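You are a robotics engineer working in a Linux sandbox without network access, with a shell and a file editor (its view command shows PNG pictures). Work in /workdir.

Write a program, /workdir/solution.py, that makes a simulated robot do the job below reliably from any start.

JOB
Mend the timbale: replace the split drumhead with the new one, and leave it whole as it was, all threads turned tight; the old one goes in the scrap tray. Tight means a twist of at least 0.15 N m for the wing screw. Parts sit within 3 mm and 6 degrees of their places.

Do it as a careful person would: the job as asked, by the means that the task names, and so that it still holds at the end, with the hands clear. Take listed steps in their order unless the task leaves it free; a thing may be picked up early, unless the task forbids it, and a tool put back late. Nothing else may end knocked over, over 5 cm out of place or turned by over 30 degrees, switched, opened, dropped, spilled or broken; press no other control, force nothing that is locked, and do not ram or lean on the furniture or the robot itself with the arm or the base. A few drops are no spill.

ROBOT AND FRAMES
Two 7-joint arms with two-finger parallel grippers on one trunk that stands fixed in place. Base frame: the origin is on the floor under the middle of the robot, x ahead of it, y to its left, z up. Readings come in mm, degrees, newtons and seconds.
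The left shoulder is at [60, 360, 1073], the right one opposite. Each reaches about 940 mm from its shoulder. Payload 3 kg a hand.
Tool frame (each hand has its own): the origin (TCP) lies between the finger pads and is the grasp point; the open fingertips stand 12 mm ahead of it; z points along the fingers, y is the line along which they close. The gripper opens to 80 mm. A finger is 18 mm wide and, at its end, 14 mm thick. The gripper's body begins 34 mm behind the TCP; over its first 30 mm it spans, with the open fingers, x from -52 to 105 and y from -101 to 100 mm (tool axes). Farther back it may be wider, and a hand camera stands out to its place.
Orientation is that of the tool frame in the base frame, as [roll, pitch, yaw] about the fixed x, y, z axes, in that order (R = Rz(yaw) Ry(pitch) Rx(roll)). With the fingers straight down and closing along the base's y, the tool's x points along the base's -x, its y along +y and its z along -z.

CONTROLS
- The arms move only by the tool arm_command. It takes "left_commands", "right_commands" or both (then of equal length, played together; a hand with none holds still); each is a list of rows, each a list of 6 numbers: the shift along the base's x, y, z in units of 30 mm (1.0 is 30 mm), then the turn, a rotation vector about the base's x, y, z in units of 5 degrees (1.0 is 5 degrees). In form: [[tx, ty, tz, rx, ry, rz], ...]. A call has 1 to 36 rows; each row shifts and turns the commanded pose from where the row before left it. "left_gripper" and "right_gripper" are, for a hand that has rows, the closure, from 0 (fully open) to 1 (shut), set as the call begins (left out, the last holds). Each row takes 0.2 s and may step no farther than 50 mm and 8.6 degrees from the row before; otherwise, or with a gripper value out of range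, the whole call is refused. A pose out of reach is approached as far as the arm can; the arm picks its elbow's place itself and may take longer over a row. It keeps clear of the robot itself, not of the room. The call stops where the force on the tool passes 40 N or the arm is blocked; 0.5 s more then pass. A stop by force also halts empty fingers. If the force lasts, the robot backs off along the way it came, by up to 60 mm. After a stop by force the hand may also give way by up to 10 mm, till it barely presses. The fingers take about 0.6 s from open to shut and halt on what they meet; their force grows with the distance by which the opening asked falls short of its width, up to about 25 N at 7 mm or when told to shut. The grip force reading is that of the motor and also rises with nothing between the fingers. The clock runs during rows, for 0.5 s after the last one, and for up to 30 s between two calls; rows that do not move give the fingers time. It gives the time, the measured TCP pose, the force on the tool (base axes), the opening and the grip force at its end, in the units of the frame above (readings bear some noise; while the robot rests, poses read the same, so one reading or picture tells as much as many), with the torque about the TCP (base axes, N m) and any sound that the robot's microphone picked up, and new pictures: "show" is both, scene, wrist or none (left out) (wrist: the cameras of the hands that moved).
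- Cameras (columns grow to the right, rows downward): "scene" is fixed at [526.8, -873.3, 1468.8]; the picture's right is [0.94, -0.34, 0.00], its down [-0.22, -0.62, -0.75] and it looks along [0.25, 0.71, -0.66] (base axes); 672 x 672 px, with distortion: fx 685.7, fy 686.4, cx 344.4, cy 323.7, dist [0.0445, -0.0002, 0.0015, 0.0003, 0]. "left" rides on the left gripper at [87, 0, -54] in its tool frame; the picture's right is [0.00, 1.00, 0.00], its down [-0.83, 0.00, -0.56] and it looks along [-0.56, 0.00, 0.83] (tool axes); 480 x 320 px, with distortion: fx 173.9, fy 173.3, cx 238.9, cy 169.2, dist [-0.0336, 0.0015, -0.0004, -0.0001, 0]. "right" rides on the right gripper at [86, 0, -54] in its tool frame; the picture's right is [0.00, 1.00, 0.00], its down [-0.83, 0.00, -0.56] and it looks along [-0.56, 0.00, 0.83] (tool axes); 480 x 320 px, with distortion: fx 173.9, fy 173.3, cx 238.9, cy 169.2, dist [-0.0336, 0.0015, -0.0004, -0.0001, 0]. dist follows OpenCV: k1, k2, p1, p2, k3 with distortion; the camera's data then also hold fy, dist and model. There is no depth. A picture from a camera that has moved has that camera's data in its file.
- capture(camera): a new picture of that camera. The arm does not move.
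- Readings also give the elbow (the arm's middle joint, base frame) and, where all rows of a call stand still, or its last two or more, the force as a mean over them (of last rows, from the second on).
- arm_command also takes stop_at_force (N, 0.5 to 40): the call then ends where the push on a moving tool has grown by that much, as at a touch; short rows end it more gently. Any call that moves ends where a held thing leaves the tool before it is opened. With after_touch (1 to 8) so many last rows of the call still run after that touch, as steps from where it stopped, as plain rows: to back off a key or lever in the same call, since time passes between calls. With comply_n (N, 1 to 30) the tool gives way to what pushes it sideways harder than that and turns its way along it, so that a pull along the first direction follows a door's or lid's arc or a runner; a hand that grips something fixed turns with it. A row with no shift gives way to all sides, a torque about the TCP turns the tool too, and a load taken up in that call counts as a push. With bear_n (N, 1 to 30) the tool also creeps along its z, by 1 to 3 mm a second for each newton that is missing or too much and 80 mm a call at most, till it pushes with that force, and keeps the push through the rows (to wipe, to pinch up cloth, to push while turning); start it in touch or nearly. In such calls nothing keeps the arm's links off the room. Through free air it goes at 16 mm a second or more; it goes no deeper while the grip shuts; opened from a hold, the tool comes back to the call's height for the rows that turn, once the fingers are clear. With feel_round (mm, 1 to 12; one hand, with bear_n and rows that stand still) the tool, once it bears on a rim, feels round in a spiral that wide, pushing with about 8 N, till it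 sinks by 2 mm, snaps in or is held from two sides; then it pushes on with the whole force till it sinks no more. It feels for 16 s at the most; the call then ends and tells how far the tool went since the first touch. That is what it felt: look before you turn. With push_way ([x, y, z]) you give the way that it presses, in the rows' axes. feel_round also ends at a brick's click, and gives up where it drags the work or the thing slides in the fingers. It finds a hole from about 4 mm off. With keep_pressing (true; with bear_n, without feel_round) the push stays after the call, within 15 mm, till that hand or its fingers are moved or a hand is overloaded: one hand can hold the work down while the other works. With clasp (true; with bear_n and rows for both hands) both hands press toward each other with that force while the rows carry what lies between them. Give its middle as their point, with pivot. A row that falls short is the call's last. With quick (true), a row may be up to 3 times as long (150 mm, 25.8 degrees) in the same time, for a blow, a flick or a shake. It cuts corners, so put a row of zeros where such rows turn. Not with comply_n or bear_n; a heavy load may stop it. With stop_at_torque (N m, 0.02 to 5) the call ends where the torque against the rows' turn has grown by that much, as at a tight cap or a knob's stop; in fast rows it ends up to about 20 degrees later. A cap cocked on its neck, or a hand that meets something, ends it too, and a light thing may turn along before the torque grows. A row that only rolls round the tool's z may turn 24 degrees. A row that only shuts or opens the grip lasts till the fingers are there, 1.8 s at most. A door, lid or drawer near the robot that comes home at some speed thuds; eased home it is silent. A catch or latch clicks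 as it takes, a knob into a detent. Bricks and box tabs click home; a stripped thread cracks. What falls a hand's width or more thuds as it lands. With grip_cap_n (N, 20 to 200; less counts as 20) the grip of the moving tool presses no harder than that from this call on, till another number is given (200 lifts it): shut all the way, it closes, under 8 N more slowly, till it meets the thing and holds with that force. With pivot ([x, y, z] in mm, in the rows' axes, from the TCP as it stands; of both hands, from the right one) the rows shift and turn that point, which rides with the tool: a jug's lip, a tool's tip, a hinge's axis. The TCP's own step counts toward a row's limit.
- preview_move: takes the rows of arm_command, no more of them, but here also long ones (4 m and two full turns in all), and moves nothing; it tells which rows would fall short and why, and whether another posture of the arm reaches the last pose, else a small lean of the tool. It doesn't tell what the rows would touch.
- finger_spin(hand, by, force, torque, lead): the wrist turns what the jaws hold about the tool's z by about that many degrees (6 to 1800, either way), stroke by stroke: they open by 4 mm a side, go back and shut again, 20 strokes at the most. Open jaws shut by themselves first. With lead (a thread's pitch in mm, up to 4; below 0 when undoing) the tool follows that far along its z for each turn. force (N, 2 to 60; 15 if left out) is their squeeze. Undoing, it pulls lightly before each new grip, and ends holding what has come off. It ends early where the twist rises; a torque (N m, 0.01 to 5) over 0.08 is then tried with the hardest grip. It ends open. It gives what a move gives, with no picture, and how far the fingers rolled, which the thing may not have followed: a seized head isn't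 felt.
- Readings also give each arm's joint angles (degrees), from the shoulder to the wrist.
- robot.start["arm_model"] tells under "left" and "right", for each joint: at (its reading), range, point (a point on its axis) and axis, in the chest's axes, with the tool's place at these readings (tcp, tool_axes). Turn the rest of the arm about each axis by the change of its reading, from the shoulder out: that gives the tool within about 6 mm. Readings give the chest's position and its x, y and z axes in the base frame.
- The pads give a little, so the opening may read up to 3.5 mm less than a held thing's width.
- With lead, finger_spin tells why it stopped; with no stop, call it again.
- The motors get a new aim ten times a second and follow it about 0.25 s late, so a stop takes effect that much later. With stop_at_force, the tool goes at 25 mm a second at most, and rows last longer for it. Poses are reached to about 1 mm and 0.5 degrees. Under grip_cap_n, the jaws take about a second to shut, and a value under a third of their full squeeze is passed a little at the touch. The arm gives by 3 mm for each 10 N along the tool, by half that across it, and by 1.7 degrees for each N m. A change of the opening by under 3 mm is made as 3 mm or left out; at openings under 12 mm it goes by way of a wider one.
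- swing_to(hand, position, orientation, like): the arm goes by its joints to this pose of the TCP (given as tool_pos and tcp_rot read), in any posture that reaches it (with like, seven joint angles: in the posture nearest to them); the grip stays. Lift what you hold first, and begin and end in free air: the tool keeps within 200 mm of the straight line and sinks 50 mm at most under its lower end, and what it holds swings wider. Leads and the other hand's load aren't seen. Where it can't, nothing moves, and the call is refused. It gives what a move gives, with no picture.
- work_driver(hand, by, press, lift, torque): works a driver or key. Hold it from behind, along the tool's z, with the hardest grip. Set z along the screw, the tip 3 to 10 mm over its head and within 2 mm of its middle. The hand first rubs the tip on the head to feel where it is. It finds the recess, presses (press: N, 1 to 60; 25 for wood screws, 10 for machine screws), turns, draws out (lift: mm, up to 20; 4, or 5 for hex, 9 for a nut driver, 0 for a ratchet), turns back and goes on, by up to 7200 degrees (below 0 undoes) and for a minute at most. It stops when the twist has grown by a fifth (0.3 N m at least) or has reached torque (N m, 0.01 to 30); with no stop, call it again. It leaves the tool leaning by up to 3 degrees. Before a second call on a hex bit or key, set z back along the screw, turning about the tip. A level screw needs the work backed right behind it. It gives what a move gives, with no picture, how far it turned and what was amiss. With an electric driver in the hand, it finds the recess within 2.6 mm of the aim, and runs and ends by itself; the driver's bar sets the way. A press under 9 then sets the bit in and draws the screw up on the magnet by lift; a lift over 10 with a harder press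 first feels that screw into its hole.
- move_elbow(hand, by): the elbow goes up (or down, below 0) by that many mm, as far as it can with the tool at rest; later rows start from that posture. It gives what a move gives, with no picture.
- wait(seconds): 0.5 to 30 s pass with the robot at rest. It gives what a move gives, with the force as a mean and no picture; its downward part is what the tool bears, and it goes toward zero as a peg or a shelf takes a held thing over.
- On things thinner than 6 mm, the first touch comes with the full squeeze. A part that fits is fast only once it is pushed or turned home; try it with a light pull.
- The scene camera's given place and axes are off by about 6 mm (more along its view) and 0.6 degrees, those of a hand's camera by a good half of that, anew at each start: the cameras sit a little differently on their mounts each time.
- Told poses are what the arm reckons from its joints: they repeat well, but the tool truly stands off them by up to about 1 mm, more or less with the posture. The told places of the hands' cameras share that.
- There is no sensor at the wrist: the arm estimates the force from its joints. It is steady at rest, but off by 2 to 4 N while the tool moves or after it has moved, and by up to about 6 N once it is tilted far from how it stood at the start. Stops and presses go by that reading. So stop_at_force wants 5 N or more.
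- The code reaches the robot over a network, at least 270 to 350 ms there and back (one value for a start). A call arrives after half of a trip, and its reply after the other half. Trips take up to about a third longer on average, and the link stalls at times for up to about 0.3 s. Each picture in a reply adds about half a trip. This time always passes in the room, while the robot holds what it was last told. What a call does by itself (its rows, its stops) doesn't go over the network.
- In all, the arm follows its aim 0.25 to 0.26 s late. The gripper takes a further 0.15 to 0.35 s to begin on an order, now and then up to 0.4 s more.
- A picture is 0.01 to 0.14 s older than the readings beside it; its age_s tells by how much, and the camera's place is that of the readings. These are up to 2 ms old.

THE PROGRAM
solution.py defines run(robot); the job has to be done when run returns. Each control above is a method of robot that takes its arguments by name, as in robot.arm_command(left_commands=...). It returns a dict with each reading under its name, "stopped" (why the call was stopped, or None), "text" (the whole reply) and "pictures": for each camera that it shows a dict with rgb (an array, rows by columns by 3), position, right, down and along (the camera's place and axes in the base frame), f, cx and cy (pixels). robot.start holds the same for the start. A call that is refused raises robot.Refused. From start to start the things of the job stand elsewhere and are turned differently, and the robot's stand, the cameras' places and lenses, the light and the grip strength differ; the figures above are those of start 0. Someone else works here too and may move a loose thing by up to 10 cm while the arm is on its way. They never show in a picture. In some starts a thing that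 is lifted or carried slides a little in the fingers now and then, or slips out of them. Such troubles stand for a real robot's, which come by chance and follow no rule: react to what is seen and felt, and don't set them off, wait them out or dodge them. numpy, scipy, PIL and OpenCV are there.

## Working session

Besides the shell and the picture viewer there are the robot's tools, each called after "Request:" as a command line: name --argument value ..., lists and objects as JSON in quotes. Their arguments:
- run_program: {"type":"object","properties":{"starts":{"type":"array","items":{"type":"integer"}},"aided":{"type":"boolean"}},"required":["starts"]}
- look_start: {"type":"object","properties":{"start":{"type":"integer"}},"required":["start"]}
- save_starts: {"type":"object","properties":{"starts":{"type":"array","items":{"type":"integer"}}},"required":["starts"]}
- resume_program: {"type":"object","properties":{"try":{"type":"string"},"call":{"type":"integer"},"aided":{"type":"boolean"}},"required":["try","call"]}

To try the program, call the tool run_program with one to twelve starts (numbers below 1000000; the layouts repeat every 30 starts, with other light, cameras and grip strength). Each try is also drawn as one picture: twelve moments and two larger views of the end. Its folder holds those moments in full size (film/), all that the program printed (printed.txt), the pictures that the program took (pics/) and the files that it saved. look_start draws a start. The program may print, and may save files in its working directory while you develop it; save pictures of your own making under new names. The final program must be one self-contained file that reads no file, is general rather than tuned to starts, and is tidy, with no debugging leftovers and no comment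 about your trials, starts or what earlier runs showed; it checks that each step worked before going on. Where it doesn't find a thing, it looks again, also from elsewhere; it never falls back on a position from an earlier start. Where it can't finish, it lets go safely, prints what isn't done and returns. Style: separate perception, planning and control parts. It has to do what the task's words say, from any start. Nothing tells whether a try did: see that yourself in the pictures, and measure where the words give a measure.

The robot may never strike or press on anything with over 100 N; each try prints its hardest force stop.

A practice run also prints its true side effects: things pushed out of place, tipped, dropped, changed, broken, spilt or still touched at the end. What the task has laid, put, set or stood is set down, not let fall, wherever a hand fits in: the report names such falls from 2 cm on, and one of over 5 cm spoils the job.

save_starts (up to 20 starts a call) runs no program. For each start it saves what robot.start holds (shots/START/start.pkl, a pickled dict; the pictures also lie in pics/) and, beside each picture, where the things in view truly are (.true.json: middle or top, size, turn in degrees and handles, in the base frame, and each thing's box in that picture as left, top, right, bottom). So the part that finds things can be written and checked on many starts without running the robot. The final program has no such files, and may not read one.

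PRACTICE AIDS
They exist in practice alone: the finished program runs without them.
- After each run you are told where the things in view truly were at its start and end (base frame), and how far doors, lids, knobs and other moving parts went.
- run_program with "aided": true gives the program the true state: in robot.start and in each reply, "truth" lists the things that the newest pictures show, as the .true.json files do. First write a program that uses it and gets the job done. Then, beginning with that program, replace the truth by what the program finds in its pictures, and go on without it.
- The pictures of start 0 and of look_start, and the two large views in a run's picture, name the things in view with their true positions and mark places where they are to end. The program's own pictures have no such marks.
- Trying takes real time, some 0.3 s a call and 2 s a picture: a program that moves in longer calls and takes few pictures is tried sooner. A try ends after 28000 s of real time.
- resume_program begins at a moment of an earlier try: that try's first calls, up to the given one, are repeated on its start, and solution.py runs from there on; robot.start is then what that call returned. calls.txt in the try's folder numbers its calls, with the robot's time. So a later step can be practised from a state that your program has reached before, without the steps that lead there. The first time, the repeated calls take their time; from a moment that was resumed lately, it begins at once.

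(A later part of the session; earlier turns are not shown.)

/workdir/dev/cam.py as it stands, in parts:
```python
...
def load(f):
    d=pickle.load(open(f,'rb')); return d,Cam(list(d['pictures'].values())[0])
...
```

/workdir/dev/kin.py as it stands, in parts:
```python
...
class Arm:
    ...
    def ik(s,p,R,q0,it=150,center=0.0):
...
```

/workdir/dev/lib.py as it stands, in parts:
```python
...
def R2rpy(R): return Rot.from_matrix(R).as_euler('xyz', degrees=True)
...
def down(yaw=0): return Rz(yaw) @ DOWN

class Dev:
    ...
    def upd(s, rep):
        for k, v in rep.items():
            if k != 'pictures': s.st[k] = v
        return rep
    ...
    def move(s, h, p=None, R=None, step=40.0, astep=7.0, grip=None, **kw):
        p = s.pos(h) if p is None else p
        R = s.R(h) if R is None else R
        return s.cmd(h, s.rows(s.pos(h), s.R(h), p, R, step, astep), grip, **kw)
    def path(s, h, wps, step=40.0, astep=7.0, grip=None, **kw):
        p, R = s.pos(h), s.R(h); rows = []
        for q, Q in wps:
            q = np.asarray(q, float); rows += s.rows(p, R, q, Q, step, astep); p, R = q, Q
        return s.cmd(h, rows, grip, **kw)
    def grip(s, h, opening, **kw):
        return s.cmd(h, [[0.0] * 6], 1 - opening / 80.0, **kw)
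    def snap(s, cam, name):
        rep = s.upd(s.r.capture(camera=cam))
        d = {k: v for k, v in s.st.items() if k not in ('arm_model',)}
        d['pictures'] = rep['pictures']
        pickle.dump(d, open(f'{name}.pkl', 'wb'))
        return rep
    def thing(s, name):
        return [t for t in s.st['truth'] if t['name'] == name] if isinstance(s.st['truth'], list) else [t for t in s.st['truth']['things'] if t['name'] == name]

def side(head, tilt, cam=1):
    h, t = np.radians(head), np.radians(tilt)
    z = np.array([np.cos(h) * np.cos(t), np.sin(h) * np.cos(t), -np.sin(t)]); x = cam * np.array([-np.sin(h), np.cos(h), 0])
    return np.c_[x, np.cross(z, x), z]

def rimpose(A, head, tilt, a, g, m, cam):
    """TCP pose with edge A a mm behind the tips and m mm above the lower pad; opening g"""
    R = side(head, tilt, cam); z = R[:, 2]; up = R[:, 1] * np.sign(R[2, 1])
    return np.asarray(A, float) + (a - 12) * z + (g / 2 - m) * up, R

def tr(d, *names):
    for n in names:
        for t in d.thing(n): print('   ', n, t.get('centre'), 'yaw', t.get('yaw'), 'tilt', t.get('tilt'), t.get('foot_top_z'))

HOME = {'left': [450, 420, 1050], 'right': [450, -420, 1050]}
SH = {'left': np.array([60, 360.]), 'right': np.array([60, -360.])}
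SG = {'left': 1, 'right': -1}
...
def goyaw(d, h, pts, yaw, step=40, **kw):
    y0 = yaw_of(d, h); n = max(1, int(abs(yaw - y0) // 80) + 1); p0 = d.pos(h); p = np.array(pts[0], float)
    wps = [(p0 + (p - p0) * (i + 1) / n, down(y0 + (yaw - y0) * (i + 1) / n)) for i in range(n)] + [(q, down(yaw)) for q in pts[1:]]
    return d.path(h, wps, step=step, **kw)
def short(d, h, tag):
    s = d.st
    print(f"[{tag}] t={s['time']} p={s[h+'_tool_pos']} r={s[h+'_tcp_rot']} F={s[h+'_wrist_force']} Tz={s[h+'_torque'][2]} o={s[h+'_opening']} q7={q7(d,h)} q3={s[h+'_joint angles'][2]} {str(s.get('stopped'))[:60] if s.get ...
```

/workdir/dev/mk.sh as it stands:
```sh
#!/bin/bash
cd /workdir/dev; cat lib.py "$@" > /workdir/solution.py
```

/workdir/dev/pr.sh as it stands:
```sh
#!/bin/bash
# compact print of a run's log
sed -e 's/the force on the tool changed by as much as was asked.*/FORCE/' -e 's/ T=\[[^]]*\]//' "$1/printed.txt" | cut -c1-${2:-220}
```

View /tmp/a.png

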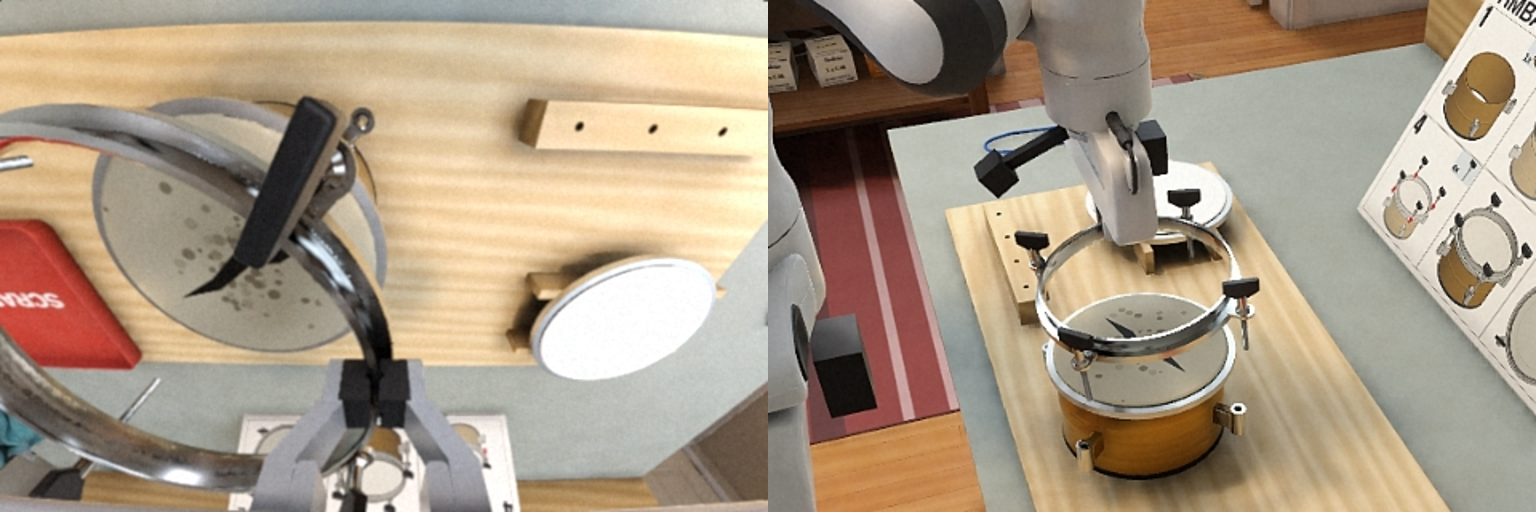

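```bash
cd /workdir && for s in 0 3; do dev/pr.sh runs/008_start$s 170 | grep -E "at\]|turn (65|115|295|245|2585|2635)\]" | sed -e 's/F=.*o=/o=/' ; done; python3 - <<'EOF'
import pickle,glob
for f in sorted(glob.glob('/workdir/runs/008_start[03]/s1.pkl')):
    d=pickle.load(open(f,'rb')); print(f,d['left_joint angles'],d['right_joint angles'],d['right_elbow'])
EOF
```

```text
[at] t=10.6 p=[779.6, -200.2, 867.9] r=[-179.9, 0.1, -90.0] o=36.0 q7=-75.8 q3=4.1 
[turn 65] t=15.1 p=[780.3, -200.0, 868.3] r=[-179.7, 0.1, -25.0] o=6.4 q7=-135.3 q3=16.2 
[turn 245] t=23.7 p=[779.5, -199.9, 868.2] r=[-179.9, -0.3, -25.2] o=6.4 q7=-134.9 q3=15.8 
[turn 2585] t=136.6 p=[780.3, -200.4, 879.2] r=[-180.0, 0.1, -25.1] o=5.2 q7=-135.7 q3=15.3 
[at] t=157.6 p=[639.4, -199.9, 867.3] r=[-180.0, -0.1, -90.2] o=35.2 q7=-82.8 q3=-18.4 
[turn 65] t=162.1 p=[639.3, -199.9, 867.6] r=[180.0, -0.1, -24.9] o=6.4 q7=-142.8 q3=-7.1 
[turn 245] t=169.7 p=[639.6, -199.9, 868.3] r=[-179.8, -0.2, -24.9] o=6.4 q7=-142.2 q3=-5.5 
[turn 2585] t=281.1 p=[639.4, -199.8, 878.8] r=[179.9, -0.1, -24.6] o=5.2 q7=-141.5 q3=-4.4 
[at] t=300.7 p=[781.4, -61.8, 867.4] r=[-179.9, 0.1, -90.1] o=35.2 q7=-77.2 q3=-26.8 
[turn 65] t=305.6 p=[781.8, -61.1, 866.0] r=[-179.9, 0.0, -24.9] o=6.4 q7=-139.2 q3=-17.7 
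[turn 245] t=313.2 p=[781.3, -60.9, 867.0] r=[-179.9, -0.2, -24.7] o=6.4 q7=-139.6 q3=-18.6 
[turn 2585] t=427.7 p=[781.8, -61.5, 878.2] r=[-179.9, -0.1, -24.6] o=5.2 q7=-138.0 q3=-14.1 
[at] t=446.8 p=[641.8, -59.6, 868.6] r=[179.8, 0.3, -89.9] o=35.2 q7=-32.7 q3=-119.9 
[turn 65] t=451.5 p=[641.6, -59.2, 868.8] r=[-179.8, 0.2, -24.9] o=6.4 q7=-94.4 q3=-112.5 
[turn 245] t=460.6 p=[640.0, -58.1, 868.1] r=[179.9, 0.5, -24.6] o=6.4 q7=-92.4 q3=-106.0 
[turn 2585] t=576.2 p=[641.3, -59.6, 878.9] r=[179.9, 0.4, -24.8] o=5.6 q7=-92.1 q3=-103.8 
[at] t=10.4 p=[780.3, -100.8, 867.4] r=[-179.8, -0.3, -90.3] o=35.7 q7=-66.5 q3=7.6 
[turn 65] t=15.2 p=[780.8, -100.5, 867.6] r=[-180.0, -0.2, -25.4] o=6.5 q7=-127.1 q3=18.6 
[turn 245] t=22.6 p=[779.8, -100.0, 867.8] r=[179.8, 0.1, -25.0] o=6.1 q7=-127.6 q3=18.8 
[turn 2585] t=131.5 p=[782.1, -101.0, 878.9] r=[-179.9, -0.4, -25.0] o=4.9 q7=-125.5 q3=24.2 
[at] t=150.0 p=[642.2, -102.9, 867.4] r=[-179.8, -0.1, -90.0] o=35.3 q7=-68.1 q3=-4.6 
[turn 65] t=154.7 p=[642.1, -102.6, 867.6] r=[-179.8, -0.2, -25.0] o=6.1 q7=-127.1 q3=8.5 
[turn 245] t=162.1 p=[641.1, -102.0, 868.1] r=[-179.8, -0.1, -24.8] o=6.1 q7=-127.6 q3=7.8 
[turn 2585] t=272.5 p=[642.2, -102.7, 878.3] r=[-179.9, -0.2, -25.0] o=4.9 q7=-127.6 q3=7.7 
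[at] t=290.2 p=[779.4, 40.4, 867.4] r=[-179.9, 0.1, 90.1] o=36.5 q7=-64.4 q3=4.7 
[turn 115] t=296.5 p=[779.1, 39.7, 867.8] r=[-179.9, -0.1, -155.1] o=6.5 q7=44.8 q3=-11.5 
[turn 295] t=304.7 p=[779.5, 40.2, 867.2] r=[179.8, 0.2, -155.2] o=6.1 q7=45.0 q3=-11.4 
[turn 2635] t=416.7 p=[779.8, 40.4, 878.6] r=[179.8, -0.1, -154.8] o=4.9 q7=45.3 q3=-11.5 
[at] t=439.2 p=[640.0, 38.3, 867.5] r=[179.7, 0.1, 90.1] o=35.0 q7=-66.3 q3=-10.9 
[turn 115] t=445.6 p=[639.8, 37.8, 868.0] r=[180.0, 0.0, -154.9] o=6.1 q7=38.2 q3=-32.0 
[turn 295] t=454.0 p=[639.8, 38.2, 868.1] r=[179.9, 0.1, -154.9] o=6.1 q7=38.1 q3=-32.5 
[turn 2635] t=565.3 p=[639.3, 37.8, 878.8] r=[179.6, -0.3, -154.6] o=4.9 q7=38.8 q3=-32.9 
/workdir/runs/008_start0/s1.pkl [3.6, -26.0, -11.9, 148.0, -6.1, 57.7, -3.9] [65.9, -62.9, -61.9, 143.5, -52.4, 83.2, 33.8] [19.2, -630.0, 1251.0]
/workdir/runs/008_start3/s1.pkl [34.4, -33.2, -40.3, 147.0, -23.8, 61.7, 10.6] [28.6, -31.2, -35.5, 147.3, -19.9, 60.5, 7.2] [-11.1, -453.0, 1378.1]
```

```bash
cd /workdir/dev && sed -n '/^def rot/,/^def side/p' kin.py | sed '$d' >> lib.py && cat >> lib.py <<'EOF'

def natural(d, h, p, yaw):
    az = math.degrees(math.atan2(p[1] - SH[h][1], p[0] - SH[h][0]))
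    return [-SG[h] * az, 25, 0, 105, 0, 50, SG[h] * (yaw - az)]
def swing(d, h, p, R, seed):
    if not hasattr(d, 'arm'): d.arm = {k: Arm(d.r.start if 'arm_model' in d.r.start else d.st, k) for k in ('left', 'right')}
    q, e, a, P = d.arm[h].ik(np.array(p, float), R, seed)
    try:
        d.upd(d.r.swing_to(hand=h, position=[float(v) for v in p], orientation=[float(v) for v in R2rpy(R)], like=[float(v) for v in q]))
    except d.r.Refused as ex:
        print('swing refused', ex, q, e); return False
    print('swing', h, np.round(q), round(e, 1), d.st[h + '_joint angles'], d.st['time'])
    return True
def swing_down(d, h, p, yaw=0): return swing(d, h, p, down(yaw), natural(d, h, p, yaw))
EOF
cat > e6.py <<'EOF'
def scoop_wps(A, hd, u, a, th):
    wps = []
    for lift, t in ((0, th), (12, th - 5), (24, th - 11), (36, 28), (48, 21)):
        al = math.asin(lift/165)
        wps.append(rimpose(A + [0, 0, lift] + u*165*(1-math.cos(al)), hd, t, a, max(11, 30-lift*0.45), 0, -1))
    return wps
def run(robot):
    d = Dev(robot)
    y0 = d.thing('drum hoop')[0]['centre'][1]
    swing_down(d, 'left', [560, 270, 1080]); swing_down(d, 'right', [560, -270, 1080])
    d.snap('left', 'look_left'); d.snap('right', 'look_right')
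    for h in ('right', 'left'):
        o = 'left' if h == 'right' else 'right'
        d.move(o, HOME[o], down(0))
        s = SG[h]
        for k, (dx, dy, yaw) in enumerate(((-20, 0, 0), (-15, 35*s, -80*s), (-30, -20*s, 60*s))):
            goyaw(d, h, [[710+dx, y0+dy, 945]], yaw); d.snap(h, f'drum_{h}{k}')
        goyaw(d, h, [[560, 270*s, 1080]], 0)
    d.move('right', [760, y0-325, 950], down(0)); d.snap('right', 'tray'); d.move('right', HOME['right'], down(0))
    d.move('left', [680, y0+290, 900], down(0)); d.snap('left', 'rack')
    hd = -78; u = np.array([math.cos(math.radians(hd)), math.sin(math.radians(hd)), 0]); a = 11; th = 45; g = 33
    N = np.array(d.thing('new drumhead')[0]['centre'])
    A = np.array([N[0], N[1], 779.0]) - 84*u
    p, R = rimpose(A, hd, th, a, g, 1.5, -1)
    d.move('left', [680, y0+290, 980], down(0))
    swing(d, 'left', p - 40*R[:, 2] + [0, 0, 110], R, [-16, 60, 25, 70, 20, 50, -17])
    for cyc in range(3):
        d.move('left', p - 40*R[:, 2] + [0, 0, 10], R, grip=0.0)
        d.snap('left', f'pre{cyc}'); tr(d, 'new drumhead')
        N = np.array(d.thing('new drumhead')[0]['centre'])
        if abs(N[2] - 784) > 2: print('DROPPED'); break
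        A = np.array([N[0], N[1], 779.0]) - 84*u
        p, R = rimpose(A, hd, th, a, g, 1.5, -1)
        d.move('left', p - 25*R[:, 2], R, grip=1-g/80)
        d.move('left', p, R, step=5, stop_at_force=8); short(d, 'left', 'in')
        d.grip('left', 0)
        wps = scoop_wps(A, hd, u, a, th)
        d.path('left', wps[1:], step=5, astep=2.5); short(d, 'left', 'scoop')
        p1, R1 = wps[-1]
        d.move('left', p1 + [0, 0, 70], side(hd, 10, -1), step=10, astep=3); short(d, 'left', 'up')
        d.move('left', [640, y0+150, 950], side(-20, 10, -1), step=20, astep=4); short(d, 'left', 'far')
        d.snap('left', f'held{cyc}'); tr(d, 'new drumhead')
        d.move('left', p1 + [0, 0, 70], side(hd, 10, -1), step=20, astep=4); short(d, 'left', 'back')
        if d.st['left_opening'] < 3:
            print('LOST'); d.snap('scene', 'lost'); tr(d, 'new drumhead'); break
        d.path('left', wps[::-1], step=5, astep=2.5, stop_at_force=15); short(d, 'left', 'set')
        d.grip('left', 36)
        d.move('left', p - 25*R[:, 2], R, step=5)
    d.move('left', p - 40*R[:, 2] + [0, 0, 110], R)
EOF
./mk.sh e6.py
```

```text
(no output)
```

Request:
run_program --starts '[1,2,4,5,6,7,8,9,10,11,12,13]' --aided true

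```text
start 1: the program ran to its end; ended at 149 s after 67 calls; force stops 0; side effects: none; picture: runs/009_start1/film.png
truly, at the start (base frame, mm): new drumhead middle [825.0, 240.0, 784.0], turned -90.0 degrees; drum hoop middle [710.0, -80.0, 843.0], turned -90.0 degrees; wing screw middle [780.0, -150.0, 834.0], turned -90.0 degrees; wing screw middle [780.0, -10.0, 834.0], turned -90.0 degrees; wing screw middle [640.0, -10.0, 835.0], turned -90.0 degrees; wing screw middle [640.0, -150.0, 835.0], turned -90.0 degrees; split drumhead middle [710.0, -80.0, 836.0], turned -90.0 degrees; scrap tray top [820.0, -405.0, 753.0], turned -90.0 degrees; timbale shell middle [710.0, -80.0, 794.0], turned -90.0 degrees; scrap tray middle [820.0, -405.0, 760.0], turned -90.0 degrees; drum board middle [760.0, -80.0, 759.0], turned -90.0 degrees; blue synth lead middle [736.0, 505.0, 742.0]
truly, at the end (base frame, mm): new drumhead middle [834.0, 196.0, 780.0], turned -94.0 degrees; drum hoop middle [710.0, -80.0, 843.0], turned -90.0 degrees; wing screw middle [780.0, -150.0, 834.0], turned -90.0 degrees; wing screw middle [780.0, -10.0, 834.0], turned -90.0 degrees; wing screw middle [640.0, -10.0, 835.0], turned -90.0 degrees; wing screw middle [640.0, -150.0, 835.0], turned -90.0 degrees; split drumhead middle [710.0, -80.0, 836.0], turned -90.0 degrees; scrap tray top [820.0, -405.0, 753.0], turned -90.0 degrees; blue synth plug middle [839.0, 484.0, 745.0], turned -1.0 degrees; blue synth lead middle [736.0, 505.0, 742.0]; drum board middle [760.0, -80.0, 759.0], turned -90.0 degrees; timbale shell middle [710.0, -80.0, 794.0], turned -90.0 degrees
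, 240.0, 784.0] yaw -90.0 tilt 0 [779.0, 790.0]
[in] t=62.5 p=[809.1, 312.2, 791.2] r=[-135.2, -0.1, -168.1] F=[1.1, 1.5, 2.0] Tz=0.02 o=33.4 q7=-18.7 q3=27.1 
[scoop] t=66.9 p=[808.7, 314.6, 830.8] r=[-112.0, 0.2, -168.2] F=[0.5, 1.9, -0.6] Tz=-0.16 o=10.8 q7=-30.3 q3=38.7 
[up] t=69.3 p=[810.0, 313.3, 903.1] r=[-100.2, -0.3, -168.1] F=[0.0, 0.7, -1.6] Tz=-0.02 o=9.9 q7=-30.9 q3=44.8 
[far] t=74.0 p=[671.8, 117.1, 940.2] r=[-100.0, 0.2, -121.1] F=[0.9, 0.5, -1.2] Tz=0.15 o=9.9 q7=-99.0 q3=41.2 
    new drumhead [745.0, 74.0, 922.0] yaw -43.0 tilt 13 [895.0, 948.0]
[back] t=78.0 p=[809.9, 314.3, 903.1] r=[-99.9, 0.2, -167.9] F=[0.6, 0.4, -0.6] Tz=0.08 o=9.9 q7=-37.4 q3=23.7 
[set] t=84.2 p=[810.9, 313.9, 792.8] r=[-134.7, -0.4, -167.9] F=[0.7, 2.1, 6.6] Tz=-0.09 o=14.5 q7=-26.0 q3=9.3 
    new drumhead [829.0, 229.0, 784.0] yaw -91.0 tilt 0 [779.0, 790.0]
[in] t=93.7 p=[813.2, 301.8, 790.5] r=[-134.8, 0.1, -168.0] F=[1.6, 1.9, 0.9] Tz=-0.01 o=33.1 q7=-25.7 q3=9.9 
[scoop] t=98.3 p=[812.8, 302.7, 828.9] r=[-111.8, 0.2, -168.1] F=[0.7, 0.0, -0.6] Tz=-0.1 o=11.0 q7=-36.0 q3=20.2 
[up] t=100.8 p=[813.6, 303.9, 903.2] r=[-100.5, -0.2, -167.8] F=[0.0, 1.2, -2.5] Tz=-0.06 o=9.9 q7=-36.1 q3=25.3 
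[far] t=104.2 p=[672.0, 114.1, 940.9] r=[-99.9, -0.2, -121.6] F=[3.0, 1.7, -1.3] Tz=0.0 o=9.9 q7=-97.5 q3=39.8 
    new drumhead [743.0, 69.0, 924.0] yaw -45.0 tilt 12 [898.0, 950.0]
[back] t=107.9 p=[813.6, 303.1, 902.3] r=[-100.0, 0.3, -167.7] F=[0.4, 1.4, 0.7] Tz=0.08 o=9.9 q7=-37.3 q3=23.7 
[set] t=114.0 p=[815.1, 302.2, 792.9] r=[-134.6, -0.3, -167.8] F=[2.1, 1.0, 5.4] Tz=-0.02 o=14.5 q7=-25.4 q3=9.1 
    new drumhead [831.0, 216.0, 784.0] yaw -92.0 tilt 0 [779.0, 790.0]
[in] t=123.5 p=[815.3, 288.6, 790.2] r=[-135.2, 0.0, -168.2] F=[1.1, 2.8, 1.3] Tz=-0.02 o=33.1 q7=-24.8 q3=9.6 
[scoop] t=128.5 p=[814.5, 288.6, 830.2] r=[-111.8, 0.2, -168.0] F=[-0.1, 1.9, 0.9] Tz=0.03 o=10.3 q7=-36.0 q3=20.3 
[up] t=130.9 p=[814.6, 291.0, 901.2] r=[-100.4, 0.0, -167.7] F=[0.5, 1.4, -3.0] Tz=-0.02 o=6.2 q7=-36.8 q3=25.5 
[far] t=134.5 p=[674.2, 113.0, 941.6] r=[-99.8, 0.1, -121.6] F=[4.0, 1.3, -2.1] Tz=-0.01 o=6.2 q7=-97.5 q3=39.2 
    new drumhead [750.0, 64.0, 922.0] yaw -48.0 tilt 14 [892.0, 952.0]
[back] t=138.4 p=[815.9, 289.7, 902.2] r=[-99.8, 0.2, -167.5] F=[1.7, 0.7, -1.3] Tz=0.01 o=6.2 q7=-37.5 q3=22.7 
[set] t=144.0 p=[816.4, 290.3, 797.8] r=[-131.4, -0.5, -168.3] F=[2.0, 1.3, 1.1] Tz=-0.05 o=0.0 q7=-26.8 q3=9.5 stopped in row 24 (left hand): the held thing left the tool;

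start 2: the program ran to its end; ended at 112 s after 52 calls; force stops 0; side effects: none; picture: runs/009_start2/film.png
truly, at the start (base frame, mm): new drumhead middle [825.0, 190.0, 784.0], turned -90.0 degrees; drum hoop middle [710.0, -130.0, 843.0], turned -90.0 degrees; wing screw middle [780.0, -200.0, 834.0], turned -90.0 degrees; wing screw middle [780.0, -60.0, 834.0], turned -90.0 degrees; wing screw middle [640.0, -60.0, 835.0], turned -90.0 degrees; wing screw middle [640.0, -200.0, 835.0], turned -90.0 degrees; split drumhead middle [710.0, -130.0, 836.0], turned -90.0 degrees; scrap tray top [820.0, -455.0, 753.0], turned -90.0 degrees; timbale shell middle [710.0, -130.0, 794.0], turned -90.0 degrees
truly, at the end (base frame, mm): new drumhead middle [830.0, 147.0, 779.0], turned -95.0 degrees; drum hoop middle [710.0, -130.0, 843.0], turned -90.0 degrees; wing screw middle [780.0, -60.0, 834.0], turned -90.0 degrees; wing screw middle [640.0, -60.0, 835.0], turned -90.0 degrees; wing screw middle [640.0, -200.0, 835.0], turned -90.0 degrees; split drumhead middle [710.0, -130.0, 836.0], turned -90.0 degrees; scrap tray top [820.0, -455.0, 753.0], turned -90.0 degrees; blue synth plug middle [839.0, 434.0, 745.0], turned -1.0 degrees; blue synth lead middle [736.0, 455.0, 742.0]; blue synth plug middle [839.0, 476.0, 745.0], turned 49.0 degrees; drum board middle [760.0, -130.0, 759.0], turned -90.0 degrees; timbale shell middle [710.0, -130.0, 794.0], turned -90.0 degrees
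swing left [ 10.  -7.   0. 125.  -0.  62.  10.] 0.0 [12.3, -7.0, -1.9, 125.3, -0.3, 61.7, 10.5] 2.0
swing right [ 10.  -7.  -0. 125.   0.  62.  10.] 0.0 [9.2, -7.1, 0.8, 125.5, 0.1, 61.6, 10.0] 4.1
swing left [-25.  47.  30.  84.  30.  51. -11.] 0.0 [-24.9, 46.6, 29.9, 83.8, 30.6, 51.1, -11.5] 59.3
    new drumhead [825.0, 190.0, 784.0] yaw -90.0 tilt 0 [779.0, 790.0]
[in] t=64.6 p=[809.9, 262.3, 790.8] r=[-135.0, 0.3, -168.1] F=[-0.3, -0.3, 0.7] Tz=-0.12 o=32.6 q7=-17.1 q3=28.4 
[scoop] t=69.9 p=[808.8, 263.6, 830.4] r=[-111.4, 0.3, -167.7] F=[-2.4, 1.0, 2.3] Tz=0.13 o=10.4 q7=-30.8 q3=41.4 
[up] t=72.3 p=[810.0, 264.0, 901.5] r=[-100.7, -0.2, -168.4] F=[-1.2, -1.1, -1.1] Tz=-0.11 o=6.2 q7=-31.3 q3=47.0 
[far] t=76.5 p=[681.5, 80.7, 938.8] r=[-100.3, -0.1, -124.1] F=[-1.8, 0.6, -2.3] Tz=0.02 o=6.2 q7=-112.3 q3=54.7 
    new drumhead [755.0, 30.0, 921.0] yaw -47.0 tilt 13 [893.0, 948.0]
[back] t=80.2 p=[807.9, 263.4, 902.7] r=[-99.8, 0.1, -168.0] F=[-1.3, -1.1, -1.8] Tz=0.06 o=6.2 q7=-35.2 q3=39.9 
[set] t=85.7 p=[809.6, 266.2, 804.4] r=[-128.0, 0.0, -167.8] F=[-0.3, -0.4, 0.1] Tz=0.0 o=0.0 q7=-24.8 q3=25.8 stopped in row 24 (left hand): the held thing left the tool;
    new drumhead [829.0, 171.0, 784.0] yaw -91.0 tilt 0 [779.0, 790.0]
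[in] t=94.5 p=[813.5, 243.5, 790.1] r=[-135.3, 0.0, -168.1] F=[-1.5, 0.5, 0.3] Tz=-0.06 o=32.6 q7=-18.7 q3=21.9 
[scoop] t=97.1 p=[813.0, 245.6, 799.8] r=[-130.5, 0.3, -168.0] F=[-0.3, -0.3, -2.2] Tz=-0.03 o=0.0 q7=-22.4 q3=24.9 stopped in row 3 (left hand): the held thing left the tool; 
[up] t=100.9 p=[812.5, 244.5, 901.9] r=[-100.0, 0.0, -168.0] F=[-0.4, -1.1, -0.7] Tz=-0.17 o=0.0 q7=-34.7 q3=40.4 
[far] t=104.5 p=[682.6, 74.2, 938.6] r=[-99.9, 0.0, -124.0] F=[-1.1, 0.2, -2.8] Tz=0.01 o=0.0 q7=-100.4 q3=40.3 
    new drumhead [830.0, 147.0, 779.0] yaw -95.0 tilt 5 [767.0, 792.0]
[back] t=109.0 p=[812.5, 244.5, 903.1] r=[-100.1, 0.2, -167.8] F=[-0.9, -1.2, -1.1] Tz=-0.08 o=0.0 q7=-38.4 q3=25.6 
LOST
    new drumhead [830.0, 147.0, 779.0] yaw -95.0 tilt 5 [767.0, 792.0]

start 4: the program ran to its end; ended at 151 s after 67 calls; force stops 0; side effects: none; picture: runs/009_start4/film.png
truly, at the start (base frame, mm): new drumhead middle [825.0, 240.0, 784.0], turned -90.0 degrees; drum hoop middle [710.0, -80.0, 843.0], turned -90.0 degrees; wing screw middle [780.0, -150.0, 834.0], turned -90.0 degrees; wing screw middle [780.0, -10.0, 834.0], turned -90.0 degrees; wing screw middle [640.0, -10.0, 835.0], turned -90.0 degrees; wing screw middle [640.0, -150.0, 835.0], turned -90.0 degrees; split drumhead middle [710.0, -80.0, 836.0], turned -90.0 degrees; scrap tray top [820.0, -405.0, 753.0], turned -90.0 degrees; timbale shell middle [710.0, -80.0, 794.0], turned -90.0 degrees; drum board middle [760.0, -80.0, 759.0], turned -90.0 degrees; blue synth lead middle [736.0, 505.0, 742.0]
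truly, at the end (base frame, mm): new drumhead middle [832.0, 204.0, 780.0], turned -91.0 degrees; drum hoop middle [710.0, -80.0, 843.0], turned -90.0 degrees; wing screw middle [780.0, -150.0, 834.0], turned -90.0 degrees; wing screw middle [780.0, -10.0, 834.0], turned -90.0 degrees; wing screw middle [640.0, -10.0, 835.0], turned -90.0 degrees; wing screw middle [640.0, -150.0, 835.0], turned -90.0 degrees; split drumhead middle [710.0, -80.0, 836.0], turned -90.0 degrees; scrap tray top [820.0, -405.0, 753.0], turned -90.0 degrees; blue synth plug middle [839.0, 484.0, 745.0], turned -1.0 degrees; blue synth lead middle [736.0, 505.0, 742.0]; blue synth plug middle [839.0, 526.0, 745.0], turned 49.0 degrees; drum board middle [760.0, -80.0, 759.0], turned -90.0 degrees; timbale shell middle [710.0, -80.0, 794.0], turned -90.0 degrees
9.9, 55.4, -13.4] 55.7
    new drumhead [825.0, 240.0, 784.0] yaw -90.0 tilt 0 [779.0, 790.0]
[in] t=61.5 p=[810.5, 312.2, 790.6] r=[-135.0, -0.1, -168.2] F=[1.6, -0.4, 1.1] Tz=0.13 o=33.1 q7=-18.8 q3=27.0 
[scoop] t=66.1 p=[808.4, 314.4, 830.6] r=[-111.8, -0.1, -167.8] F=[1.6, 0.4, 1.0] Tz=-0.11 o=10.6 q7=-30.3 q3=38.7 
[up] t=68.6 p=[808.9, 314.2, 901.4] r=[-100.6, 0.1, -168.1] F=[0.6, -0.2, -0.9] Tz=0.06 o=9.9 q7=-31.5 q3=44.5 
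[far] t=72.7 p=[671.7, 115.7, 940.5] r=[-100.1, 0.0, -121.4] F=[1.5, 1.7, -1.2] Tz=-0.3 o=9.9 q7=-97.4 q3=39.2 
    new drumhead [744.0, 72.0, 922.0] yaw -43.0 tilt 13 [895.0, 949.0]
[back] t=76.8 p=[809.3, 315.2, 902.6] r=[-100.0, -0.1, -167.6] F=[1.2, 0.7, -0.2] Tz=0.11 o=9.9 q7=-37.5 q3=21.9 
[set] t=83.1 p=[810.3, 311.8, 792.5] r=[-134.6, -0.3, -168.0] F=[2.0, -1.3, 4.4] Tz=-0.06 o=14.1 q7=-26.7 q3=7.9 
    new drumhead [828.0, 227.0, 784.0] yaw -90.0 tilt 0 [779.0, 790.0]
[in] t=93.4 p=[812.9, 298.7, 789.9] r=[-134.9, 0.3, -167.9] F=[1.4, 0.7, -0.8] Tz=0.01 o=33.1 q7=-26.3 q3=8.7 
[scoop] t=98.0 p=[811.3, 301.7, 829.9] r=[-112.0, 0.2, -168.4] F=[-0.7, 0.3, 0.7] Tz=0.23 o=11.0 q7=-36.6 q3=18.6 
[up] t=100.6 p=[812.1, 301.1, 902.2] r=[-100.6, -0.5, -168.0] F=[2.9, -0.5, -0.5] Tz=-0.16 o=9.9 q7=-36.4 q3=23.7 
[far] t=104.1 p=[672.9, 114.4, 940.3] r=[-100.1, 0.2, -121.7] F=[1.4, 1.6, -3.4] Tz=-0.17 o=9.9 q7=-97.7 q3=39.6 
    new drumhead [744.0, 71.0, 922.0] yaw -43.0 tilt 12 [896.0, 949.0]
[back] t=107.9 p=[811.8, 301.3, 902.6] r=[-99.9, -0.2, -167.6] F=[0.6, -1.6, -1.7] Tz=0.05 o=9.9 q7=-37.2 q3=23.6 
[set] t=114.2 p=[813.1, 300.5, 792.0] r=[-134.3, -0.2, -167.9] F=[1.8, 1.0, 3.9] Tz=0.19 o=14.4 q7=-25.9 q3=9.2 
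    new drumhead [830.0, 216.0, 784.0] yaw -90.0 tilt 0 [779.0, 790.0]
[in] t=124.5 p=[814.1, 288.1, 790.0] r=[-135.1, -0.1, -168.3] F=[-0.3, 0.9, 0.7] Tz=0.14 o=32.7 q7=-25.0 q3=9.5 
[scoop] t=129.1 p=[813.7, 287.6, 829.3] r=[-111.8, 0.7, -168.0] F=[3.8, -2.0, -0.6] Tz=-0.15 o=10.3 q7=-36.8 q3=20.3 
[up] t=131.7 p=[813.9, 292.0, 901.6] r=[-100.6, 0.1, -168.1] F=[2.1, 1.8, -2.5] Tz=-0.05 o=9.9 q7=-36.7 q3=25.1 
[far] t=135.2 p=[673.1, 112.5, 940.6] r=[-100.0, -0.2, -121.3] F=[0.7, 2.5, -1.8] Tz=-0.17 o=9.9 q7=-98.8 q3=41.1 
    new drumhead [745.0, 69.0, 922.0] yaw -44.0 tilt 13 [895.0, 949.0]
[back] t=139.0 p=[814.4, 289.7, 901.4] r=[-99.6, -0.1, -167.9] F=[0.4, 1.0, -2.0] Tz=0.05 o=9.9 q7=-37.2 q3=24.3 
[set] t=145.2 p=[815.1, 289.1, 793.3] r=[-134.8, -0.1, -168.0] F=[-1.1, 0.2, 7.4] Tz=0.29 o=13.7 q7=-25.0 q3=9.5

start 5: the program ran to its end; ended at 89 s after 43 calls; force stops 0; side effects: none; picture: runs/009_start5/film.png
truly, at the start (base frame, mm): new drumhead middle [825.0, 340.0, 784.0], turned -90.0 degrees; drum hoop middle [710.0, 20.0, 843.0], turned -90.0 degrees; wing screw middle [780.0, -50.0, 834.0], turned -90.0 degrees; wing screw middle [780.0, 90.0, 834.0], turned -90.0 degrees; wing screw middle [640.0, 90.0, 835.0], turned -90.0 degrees; wing screw middle [640.0, -50.0, 835.0], turned -90.0 degrees; split drumhead middle [710.0, 20.0, 836.0], turned -90.0 degrees; scrap tray top [820.0, -305.0, 753.0], turned -90.0 degrees; timbale shell middle [710.0, 20.0, 794.0], turned -90.0 degrees; scrap tray middle [820.0, -305.0, 760.0], turned -90.0 degrees; drum board middle [760.0, 20.0, 759.0], turned -90.0 degrees
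truly, at the end (base frame, mm): new drumhead middle [832.0, 299.0, 780.0], turned -95.0 degrees; drum hoop middle [710.0, 20.0, 843.0], turned -90.0 degrees; wing screw middle [780.0, -50.0, 834.0], turned -90.0 degrees; wing screw middle [780.0, 90.0, 834.0], turned -90.0 degrees; wing screw middle [640.0, 90.0, 835.0], turned -90.0 degrees; wing screw middle [640.0, -50.0, 835.0], turned -90.0 degrees; split drumhead middle [710.0, 20.0, 836.0], turned -90.0 degrees; scrap tray top [820.0, -305.0, 753.0], turned -90.0 degrees; drum board middle [760.0, 20.0, 759.0], turned -90.0 degrees; orange synth lead middle [735.0, -565.0, 742.0]
swing left [ 10.  -7.   0. 125.   0.  62.  10.] 0.0 [5.1, -7.2, 4.9, 125.6, 0.7, 61.6, 9.7] 1.3
swing right [ 10.  -7.  -0. 125.  -0.  62.  10.] 0.0 [5.3, -7.2, 4.8, 125.5, 0.7, 61.7, 9.6] 2.6
swing left [-33.  51.  27.  73.  27.  65. -16.] 0.0 [-33.3, 51.4, 26.8, 73.0, 26.9, 64.5, -16.4] 53.8
    new drumhead [825.0, 340.0, 784.0] yaw -90.0 tilt 0 [779.0, 790.0]
[in] t=59.5 p=[809.6, 412.0, 790.4] r=[-135.1, -0.1, -168.2] F=[-1.2, 0.8, 0.4] Tz=-0.11 o=33.3 q7=-21.5 q3=25.4 
[scoop] t=64.1 p=[808.5, 414.7, 830.4] r=[-111.7, 0.2, -167.9] F=[0.1, -0.8, 0.7] Tz=-0.46 o=11.1 q7=-29.2 q3=35.4 
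[up] t=66.6 p=[809.9, 413.7, 901.0] r=[-100.5, -0.1, -168.1] F=[0.0, 1.7, -2.3] Tz=-0.53 o=9.9 q7=-28.3 q3=40.6 
[far] t=70.8 p=[655.4, 191.9, 945.9] r=[-100.0, -0.4, -115.4] F=[-0.2, 1.7, -1.2] Tz=-0.45 o=9.9 q7=-97.9 q3=47.7 
    new drumhead [726.0, 157.0, 928.0] yaw -38.0 tilt 13 [899.0, 956.0]
[back] t=75.0 p=[808.8, 414.3, 902.5] r=[-100.2, 0.3, -167.8] F=[-0.4, -0.4, -2.8] Tz=-0.32 o=9.9 q7=-33.0 q3=26.0 
[set] t=81.5 p=[809.7, 412.3, 790.2] r=[-135.0, -0.1, -167.9] F=[-1.0, -0.1, -0.5] Tz=-0.21 o=0.0 q7=-26.7 q3=11.9 stopped in row 27 (left hand): the held thing left the tool;
    new drumhead [832.0, 299.0, 780.0] yaw -95.0 tilt 4 [767.0, 793.0]
DROPPED

start 6: the program ran to its end; ended at 78 s after 39 calls; force stops 0; side effects: none; picture: runs/009_start6/film.png
truly, at the start (base frame, mm): new drumhead middle [825.0, 290.0, 784.0], turned -90.0 degrees; drum hoop middle [710.0, -30.0, 843.0], turned -90.0 degrees; wing screw middle [780.0, -100.0, 834.0], turned -90.0 degrees; wing screw middle [780.0, 40.0, 834.0], turned -90.0 degrees; wing screw middle [640.0, 40.0, 835.0], turned -90.0 degrees; wing screw middle [640.0, -100.0, 835.0], turned -90.0 degrees; split drumhead middle [710.0, -30.0, 836.0], turned -90.0 degrees; scrap tray top [820.0, -355.0, 753.0], turned -90.0 degrees; timbale shell middle [710.0, -30.0, 794.0], turned -90.0 degrees; scrap tray middle [820.0, -355.0, 760.0], turned -90.0 degrees; drum board middle [760.0, -30.0, 759.0], turned -90.0 degrees
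truly, at the end (base frame, mm): new drumhead middle [824.0, 265.0, 784.0], turned -96.0 degrees; drum hoop middle [710.0, -30.0, 843.0], turned -90.0 degrees; wing screw middle [780.0, -100.0, 834.0], turned -90.0 degrees; wing screw middle [780.0, 40.0, 834.0], turned -90.0 degrees; wing screw middle [640.0, 40.0, 835.0], turned -90.0 degrees; wing screw middle [640.0, -100.0, 835.0], turned -90.0 degrees; split drumhead middle [710.0, -30.0, 836.0], turned -90.0 degrees; scrap tray top [820.0, -355.0, 753.0], turned -90.0 degrees; blue synth plug middle [838.0, 534.0, 745.0], turned -1.0 degrees; blue synth lead middle [736.0, 555.0, 742.0]; blue synth plug middle [838.0, 576.0, 745.0], turned 49.0 degrees; drum board middle [760.0, -30.0, 759.0], turned -90.0 degrees
swing left [ 10.  -7.  -0. 125.  -0.  62.  10.] 0.0 [9.7, -7.1, 0.5, 125.4, 0.1, 61.7, 10.2] 1.9
swing right [ 10.  -7.  -0. 125.   0.  62.  10.] 0.0 [6.5, -7.1, 3.6, 125.5, 0.5, 61.6, 9.8] 4.0
swing left [-31.  49.  28.  78.  28.  60. -15.] 0.0 [-30.4, 48.9, 27.1, 77.9, 29.1, 59.8, -15.6] 54.8
    new drumhead [825.0, 290.0, 784.0] yaw -90.0 tilt 0 [779.0, 790.0]
[in] t=60.2 p=[810.5, 363.0, 791.0] r=[-134.7, -0.2, -168.4] F=[-0.6, -1.9, -2.2] Tz=0.14 o=32.6 q7=-20.7 q3=25.8 
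[scoop] t=65.2 p=[808.5, 364.5, 832.5] r=[-111.2, 0.0, -167.9] F=[-1.2, -1.8, -3.0] Tz=0.08 o=0.0 q7=-30.2 q3=36.7 
[up] t=67.5 p=[809.9, 364.1, 902.6] r=[-100.3, 0.0, -167.8] F=[1.3, -2.1, -3.4] Tz=-0.08 o=0.0 q7=-30.4 q3=42.2 
[far] t=71.2 p=[665.7, 157.0, 943.0] r=[-99.8, -0.2, -118.2] F=[2.6, -2.6, -1.4] Tz=0.0 o=0.0 q7=-105.9 q3=54.2 
    new drumhead [824.0, 265.0, 784.0] yaw -96.0 tilt 0 [779.0, 790.0]
[back] t=75.1 p=[806.8, 360.6, 903.4] r=[-100.0, 0.4, -168.3] F=[0.3, -2.2, -2.6] Tz=0.01 o=0.0 q7=-33.8 q3=33.7 
LOST
    new drumhead [824.0, 265.0, 784.0] yaw -96.0 tilt 0 [779.0, 790.0]

start 7: the program ran to its end; ended at 112 s after 56 calls; force stops 0; side effects: none; picture: runs/009_start7/film.png
truly, at the start (base frame, mm): new drumhead middle [825.0, 290.0, 784.0], turned -90.0 degrees; drum hoop middle [710.0, -30.0, 843.0], turned -90.0 degrees; wing screw middle [780.0, -100.0, 834.0], turned -90.0 degrees; wing screw middle [780.0, 40.0, 834.0], turned -90.0 degrees; wing screw middle [640.0, 40.0, 835.0], turned -90.0 degrees; wing screw middle [640.0, -100.0, 835.0], turned -90.0 degrees; split drumhead middle [710.0, -30.0, 836.0], turned -90.0 degrees; scrap tray top [820.0, -355.0, 753.0], turned -90.0 degrees; scrap tray middle [820.0, -355.0, 760.0], turned -90.0 degrees; timbale shell middle [710.0, -30.0, 794.0], turned -90.0 degrees; drum board middle [760.0, -30.0, 759.0], turned -90.0 degrees
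truly, at the end (base frame, mm): new drumhead middle [833.0, 248.0, 780.0], turned -92.0 degrees; drum hoop middle [710.0, -30.0, 843.0], turned -90.0 degrees; wing screw middle [780.0, -100.0, 834.0], turned -90.0 degrees; wing screw middle [780.0, 40.0, 834.0], turned -90.0 degrees; wing screw middle [640.0, 40.0, 835.0], turned -90.0 degrees; wing screw middle [640.0, -100.0, 835.0], turned -90.0 degrees; split drumhead middle [710.0, -30.0, 836.0], turned -90.0 degrees; scrap tray top [820.0, -355.0, 753.0], turned -90.0 degrees; drum board middle [760.0, -30.0, 759.0], turned -90.0 degrees; timbale shell middle [710.0, -30.0, 794.0], turned -90.0 degrees
swing left [ 10.  -7.   0. 125.   0.  62.  10.] 0.0 [7.7, -7.1, 2.3, 125.5, 0.4, 61.5, 9.8] 1.3
swing right [ 10.  -7.  -0. 125.  -0.  62.  10.] 0.0 [6.7, -7.2, 3.4, 125.6, 0.4, 61.6, 9.9] 2.6
swing left [-31.  49.  28.  78.  28.  60. -15.] 0.0 [-30.8, 49.1, 27.7, 77.9, 28.7, 59.8, -15.2] 51.6
    new drumhead [825.0, 290.0, 784.0] yaw -90.0 tilt 0 [779.0, 790.0]
[in] t=56.9 p=[809.4, 361.9, 790.3] r=[-134.8, -0.1, -167.8] F=[0.2, -0.7, 0.8] Tz=-0.15 o=33.5 q7=-20.5 q3=26.4 
[scoop] t=61.4 p=[808.6, 364.5, 831.2] r=[-111.5, 0.1, -168.1] F=[-1.0, -0.2, 0.7] Tz=-0.13 o=10.4 q7=-30.0 q3=37.0 
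[up] t=63.9 p=[809.3, 363.4, 902.0] r=[-100.4, 0.3, -168.0] F=[-1.1, -0.9, -1.2] Tz=-0.02 o=6.2 q7=-30.5 q3=42.6 
[far] t=67.5 p=[664.1, 158.2, 942.3] r=[-100.2, -0.1, -118.5] F=[1.5, -1.3, -1.4] Tz=0.03 o=6.2 q7=-109.1 q3=57.6 
    new drumhead [744.0, 114.0, 929.0] yaw -41.0 tilt 10 [906.0, 951.0]
[back] t=71.3 p=[809.6, 360.9, 901.9] r=[-99.9, 0.1, -167.7] F=[0.3, -0.8, 0.0] Tz=-0.33 o=6.2 q7=-32.6 q3=36.9 
[set] t=76.5 p=[809.9, 365.2, 804.0] r=[-128.3, -0.1, -168.1] F=[-0.6, 0.4, -0.5] Tz=-0.18 o=0.0 q7=-26.0 q3=24.0 stopped in row 23 (left hand): the held thing left the tool;
    new drumhead [830.0, 273.0, 784.0] yaw -91.0 tilt 0 [779.0, 790.0]
[in] t=85.5 p=[814.6, 345.4, 789.7] r=[-135.1, 0.0, -168.1] F=[0.1, -0.1, 0.9] Tz=-0.07 o=33.4 q7=-21.8 q3=21.1 
[scoop] t=89.7 p=[813.6, 346.6, 831.6] r=[-111.5, 0.4, -167.8] F=[-0.5, -2.0, -0.4] Tz=-0.15 o=10.4 q7=-32.1 q3=32.1 
[up] t=92.2 p=[814.4, 347.7, 902.1] r=[-100.2, -0.4, -168.4] F=[-0.3, -1.8, -0.7] Tz=-0.26 o=6.2 q7=-31.3 q3=37.2 
[far] t=95.7 p=[666.4, 155.0, 942.3] r=[-100.4, 0.2, -118.3] F=[0.6, -2.1, -1.4] Tz=0.0 o=6.2 q7=-100.3 q3=46.2 
    new drumhead [747.0, 108.0, 925.0] yaw -42.0 tilt 13 [898.0, 953.0]
[back] t=99.6 p=[813.9, 345.5, 903.3] r=[-99.9, -0.1, -168.1] F=[-0.9, -2.2, -0.5] Tz=-0.02 o=6.2 q7=-34.5 q3=27.3 
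[set] t=104.6 p=[813.5, 349.2, 812.0] r=[-123.8, 0.1, -167.8] F=[-0.1, -0.6, 0.3] Tz=-0.16 o=0.0 q7=-30.5 q3=17.5 stopped in row 22 (left hand): the held thing left the tool;
    new drumhead [833.0, 248.0, 780.0] yaw -92.0 tilt 4 [767.0, 792.0]
DROPPED

start 8: the program ran to its end; ended at 76 s after 39 calls; force stops 0; side effects: none; picture: runs/009_start8/film.png
truly, at the start (base frame, mm): new drumhead middle [825.0, 290.0, 784.0], turned -90.0 degrees; drum hoop middle [710.0, -30.0, 843.0], turned -90.0 degrees; wing screw middle [780.0, -100.0, 834.0], turned -90.0 degrees; wing screw middle [780.0, 40.0, 834.0], turned -90.0 degrees; wing screw middle [640.0, 40.0, 835.0], turned -90.0 degrees; wing screw middle [640.0, -100.0, 835.0], turned -90.0 degrees; split drumhead middle [710.0, -30.0, 836.0], turned -90.0 degrees; scrap tray top [820.0, -355.0, 753.0], turned -90.0 degrees; timbale shell middle [710.0, -30.0, 794.0], turned -90.0 degrees; drum board middle [760.0, -30.0, 759.0], turned -90.0 degrees
truly, at the end (base frame, mm): new drumhead middle [787.0, 221.0, 778.0], turned -119.0 degrees; drum hoop middle [710.0, -30.0, 843.0], turned -90.0 degrees; wing screw middle [780.0, -100.0, 834.0], turned -90.0 degrees; wing screw middle [780.0, 40.0, 834.0], turned -90.0 degrees; wing screw middle [640.0, 40.0, 835.0], turned -90.0 degrees; wing screw middle [640.0, -100.0, 835.0], turned -90.0 degrees; split drumhead middle [710.0, -30.0, 836.0], turned -90.0 degrees; scrap tray top [820.0, -355.0, 753.0], turned -90.0 degrees; blue synth plug middle [838.0, 534.0, 745.0], turned -1.0 degrees; blue synth lead middle [736.0, 555.0, 742.0]; blue synth plug middle [838.0, 576.0, 745.0], turned 49.0 degrees; drum board middle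 [760.0, -30.0, 759.0], turned -90.0 degrees; drum leaflet middle [1131.0, 99.0, 873.0], turned -74.0 degrees
swing left [ 10.  -7.  -0. 125.   0.  62.  10.] 0.0 [10.2, -7.1, 0.0, 125.5, 0.1, 61.5, 10.0] 1.2
swing right [ 10.  -7.  -0. 125.  -0.  62.  10.] 0.0 [6.4, -7.1, 3.6, 125.5, 0.6, 61.6, 9.7] 2.7
swing left [-31.  49.  28.  78.  28.  60. -15.] 0.0 [-30.5, 48.9, 27.2, 77.9, 29.0, 60.0, -15.2] 53.3
    new drumhead [825.0, 290.0, 784.0] yaw -90.0 tilt 0 [779.0, 790.0]
[in] t=59.1 p=[809.3, 362.3, 790.3] r=[-134.8, -0.1, -168.2] F=[0.6, 0.8, 0.6] Tz=-0.01 o=33.0 q7=-20.8 q3=26.0 
[scoop] t=63.6 p=[809.1, 364.8, 832.0] r=[-111.3, 0.0, -168.3] F=[1.1, -0.4, -0.6] Tz=-0.25 o=0.0 q7=-30.0 q3=36.6 
[up] t=66.1 p=[809.9, 364.1, 903.0] r=[-100.3, -0.1, -167.7] F=[2.7, -0.3, -0.4] Tz=-0.45 o=0.0 q7=-30.3 q3=42.2 
[far] t=69.8 p=[664.8, 155.9, 941.1] r=[-99.8, -0.2, -118.3] F=[2.2, -2.3, -1.1] Tz=-0.07 o=0.0 q7=-111.7 q3=59.1 
    new drumhead [787.0, 221.0, 778.0] yaw -119.0 tilt 8 [758.0, 799.0]
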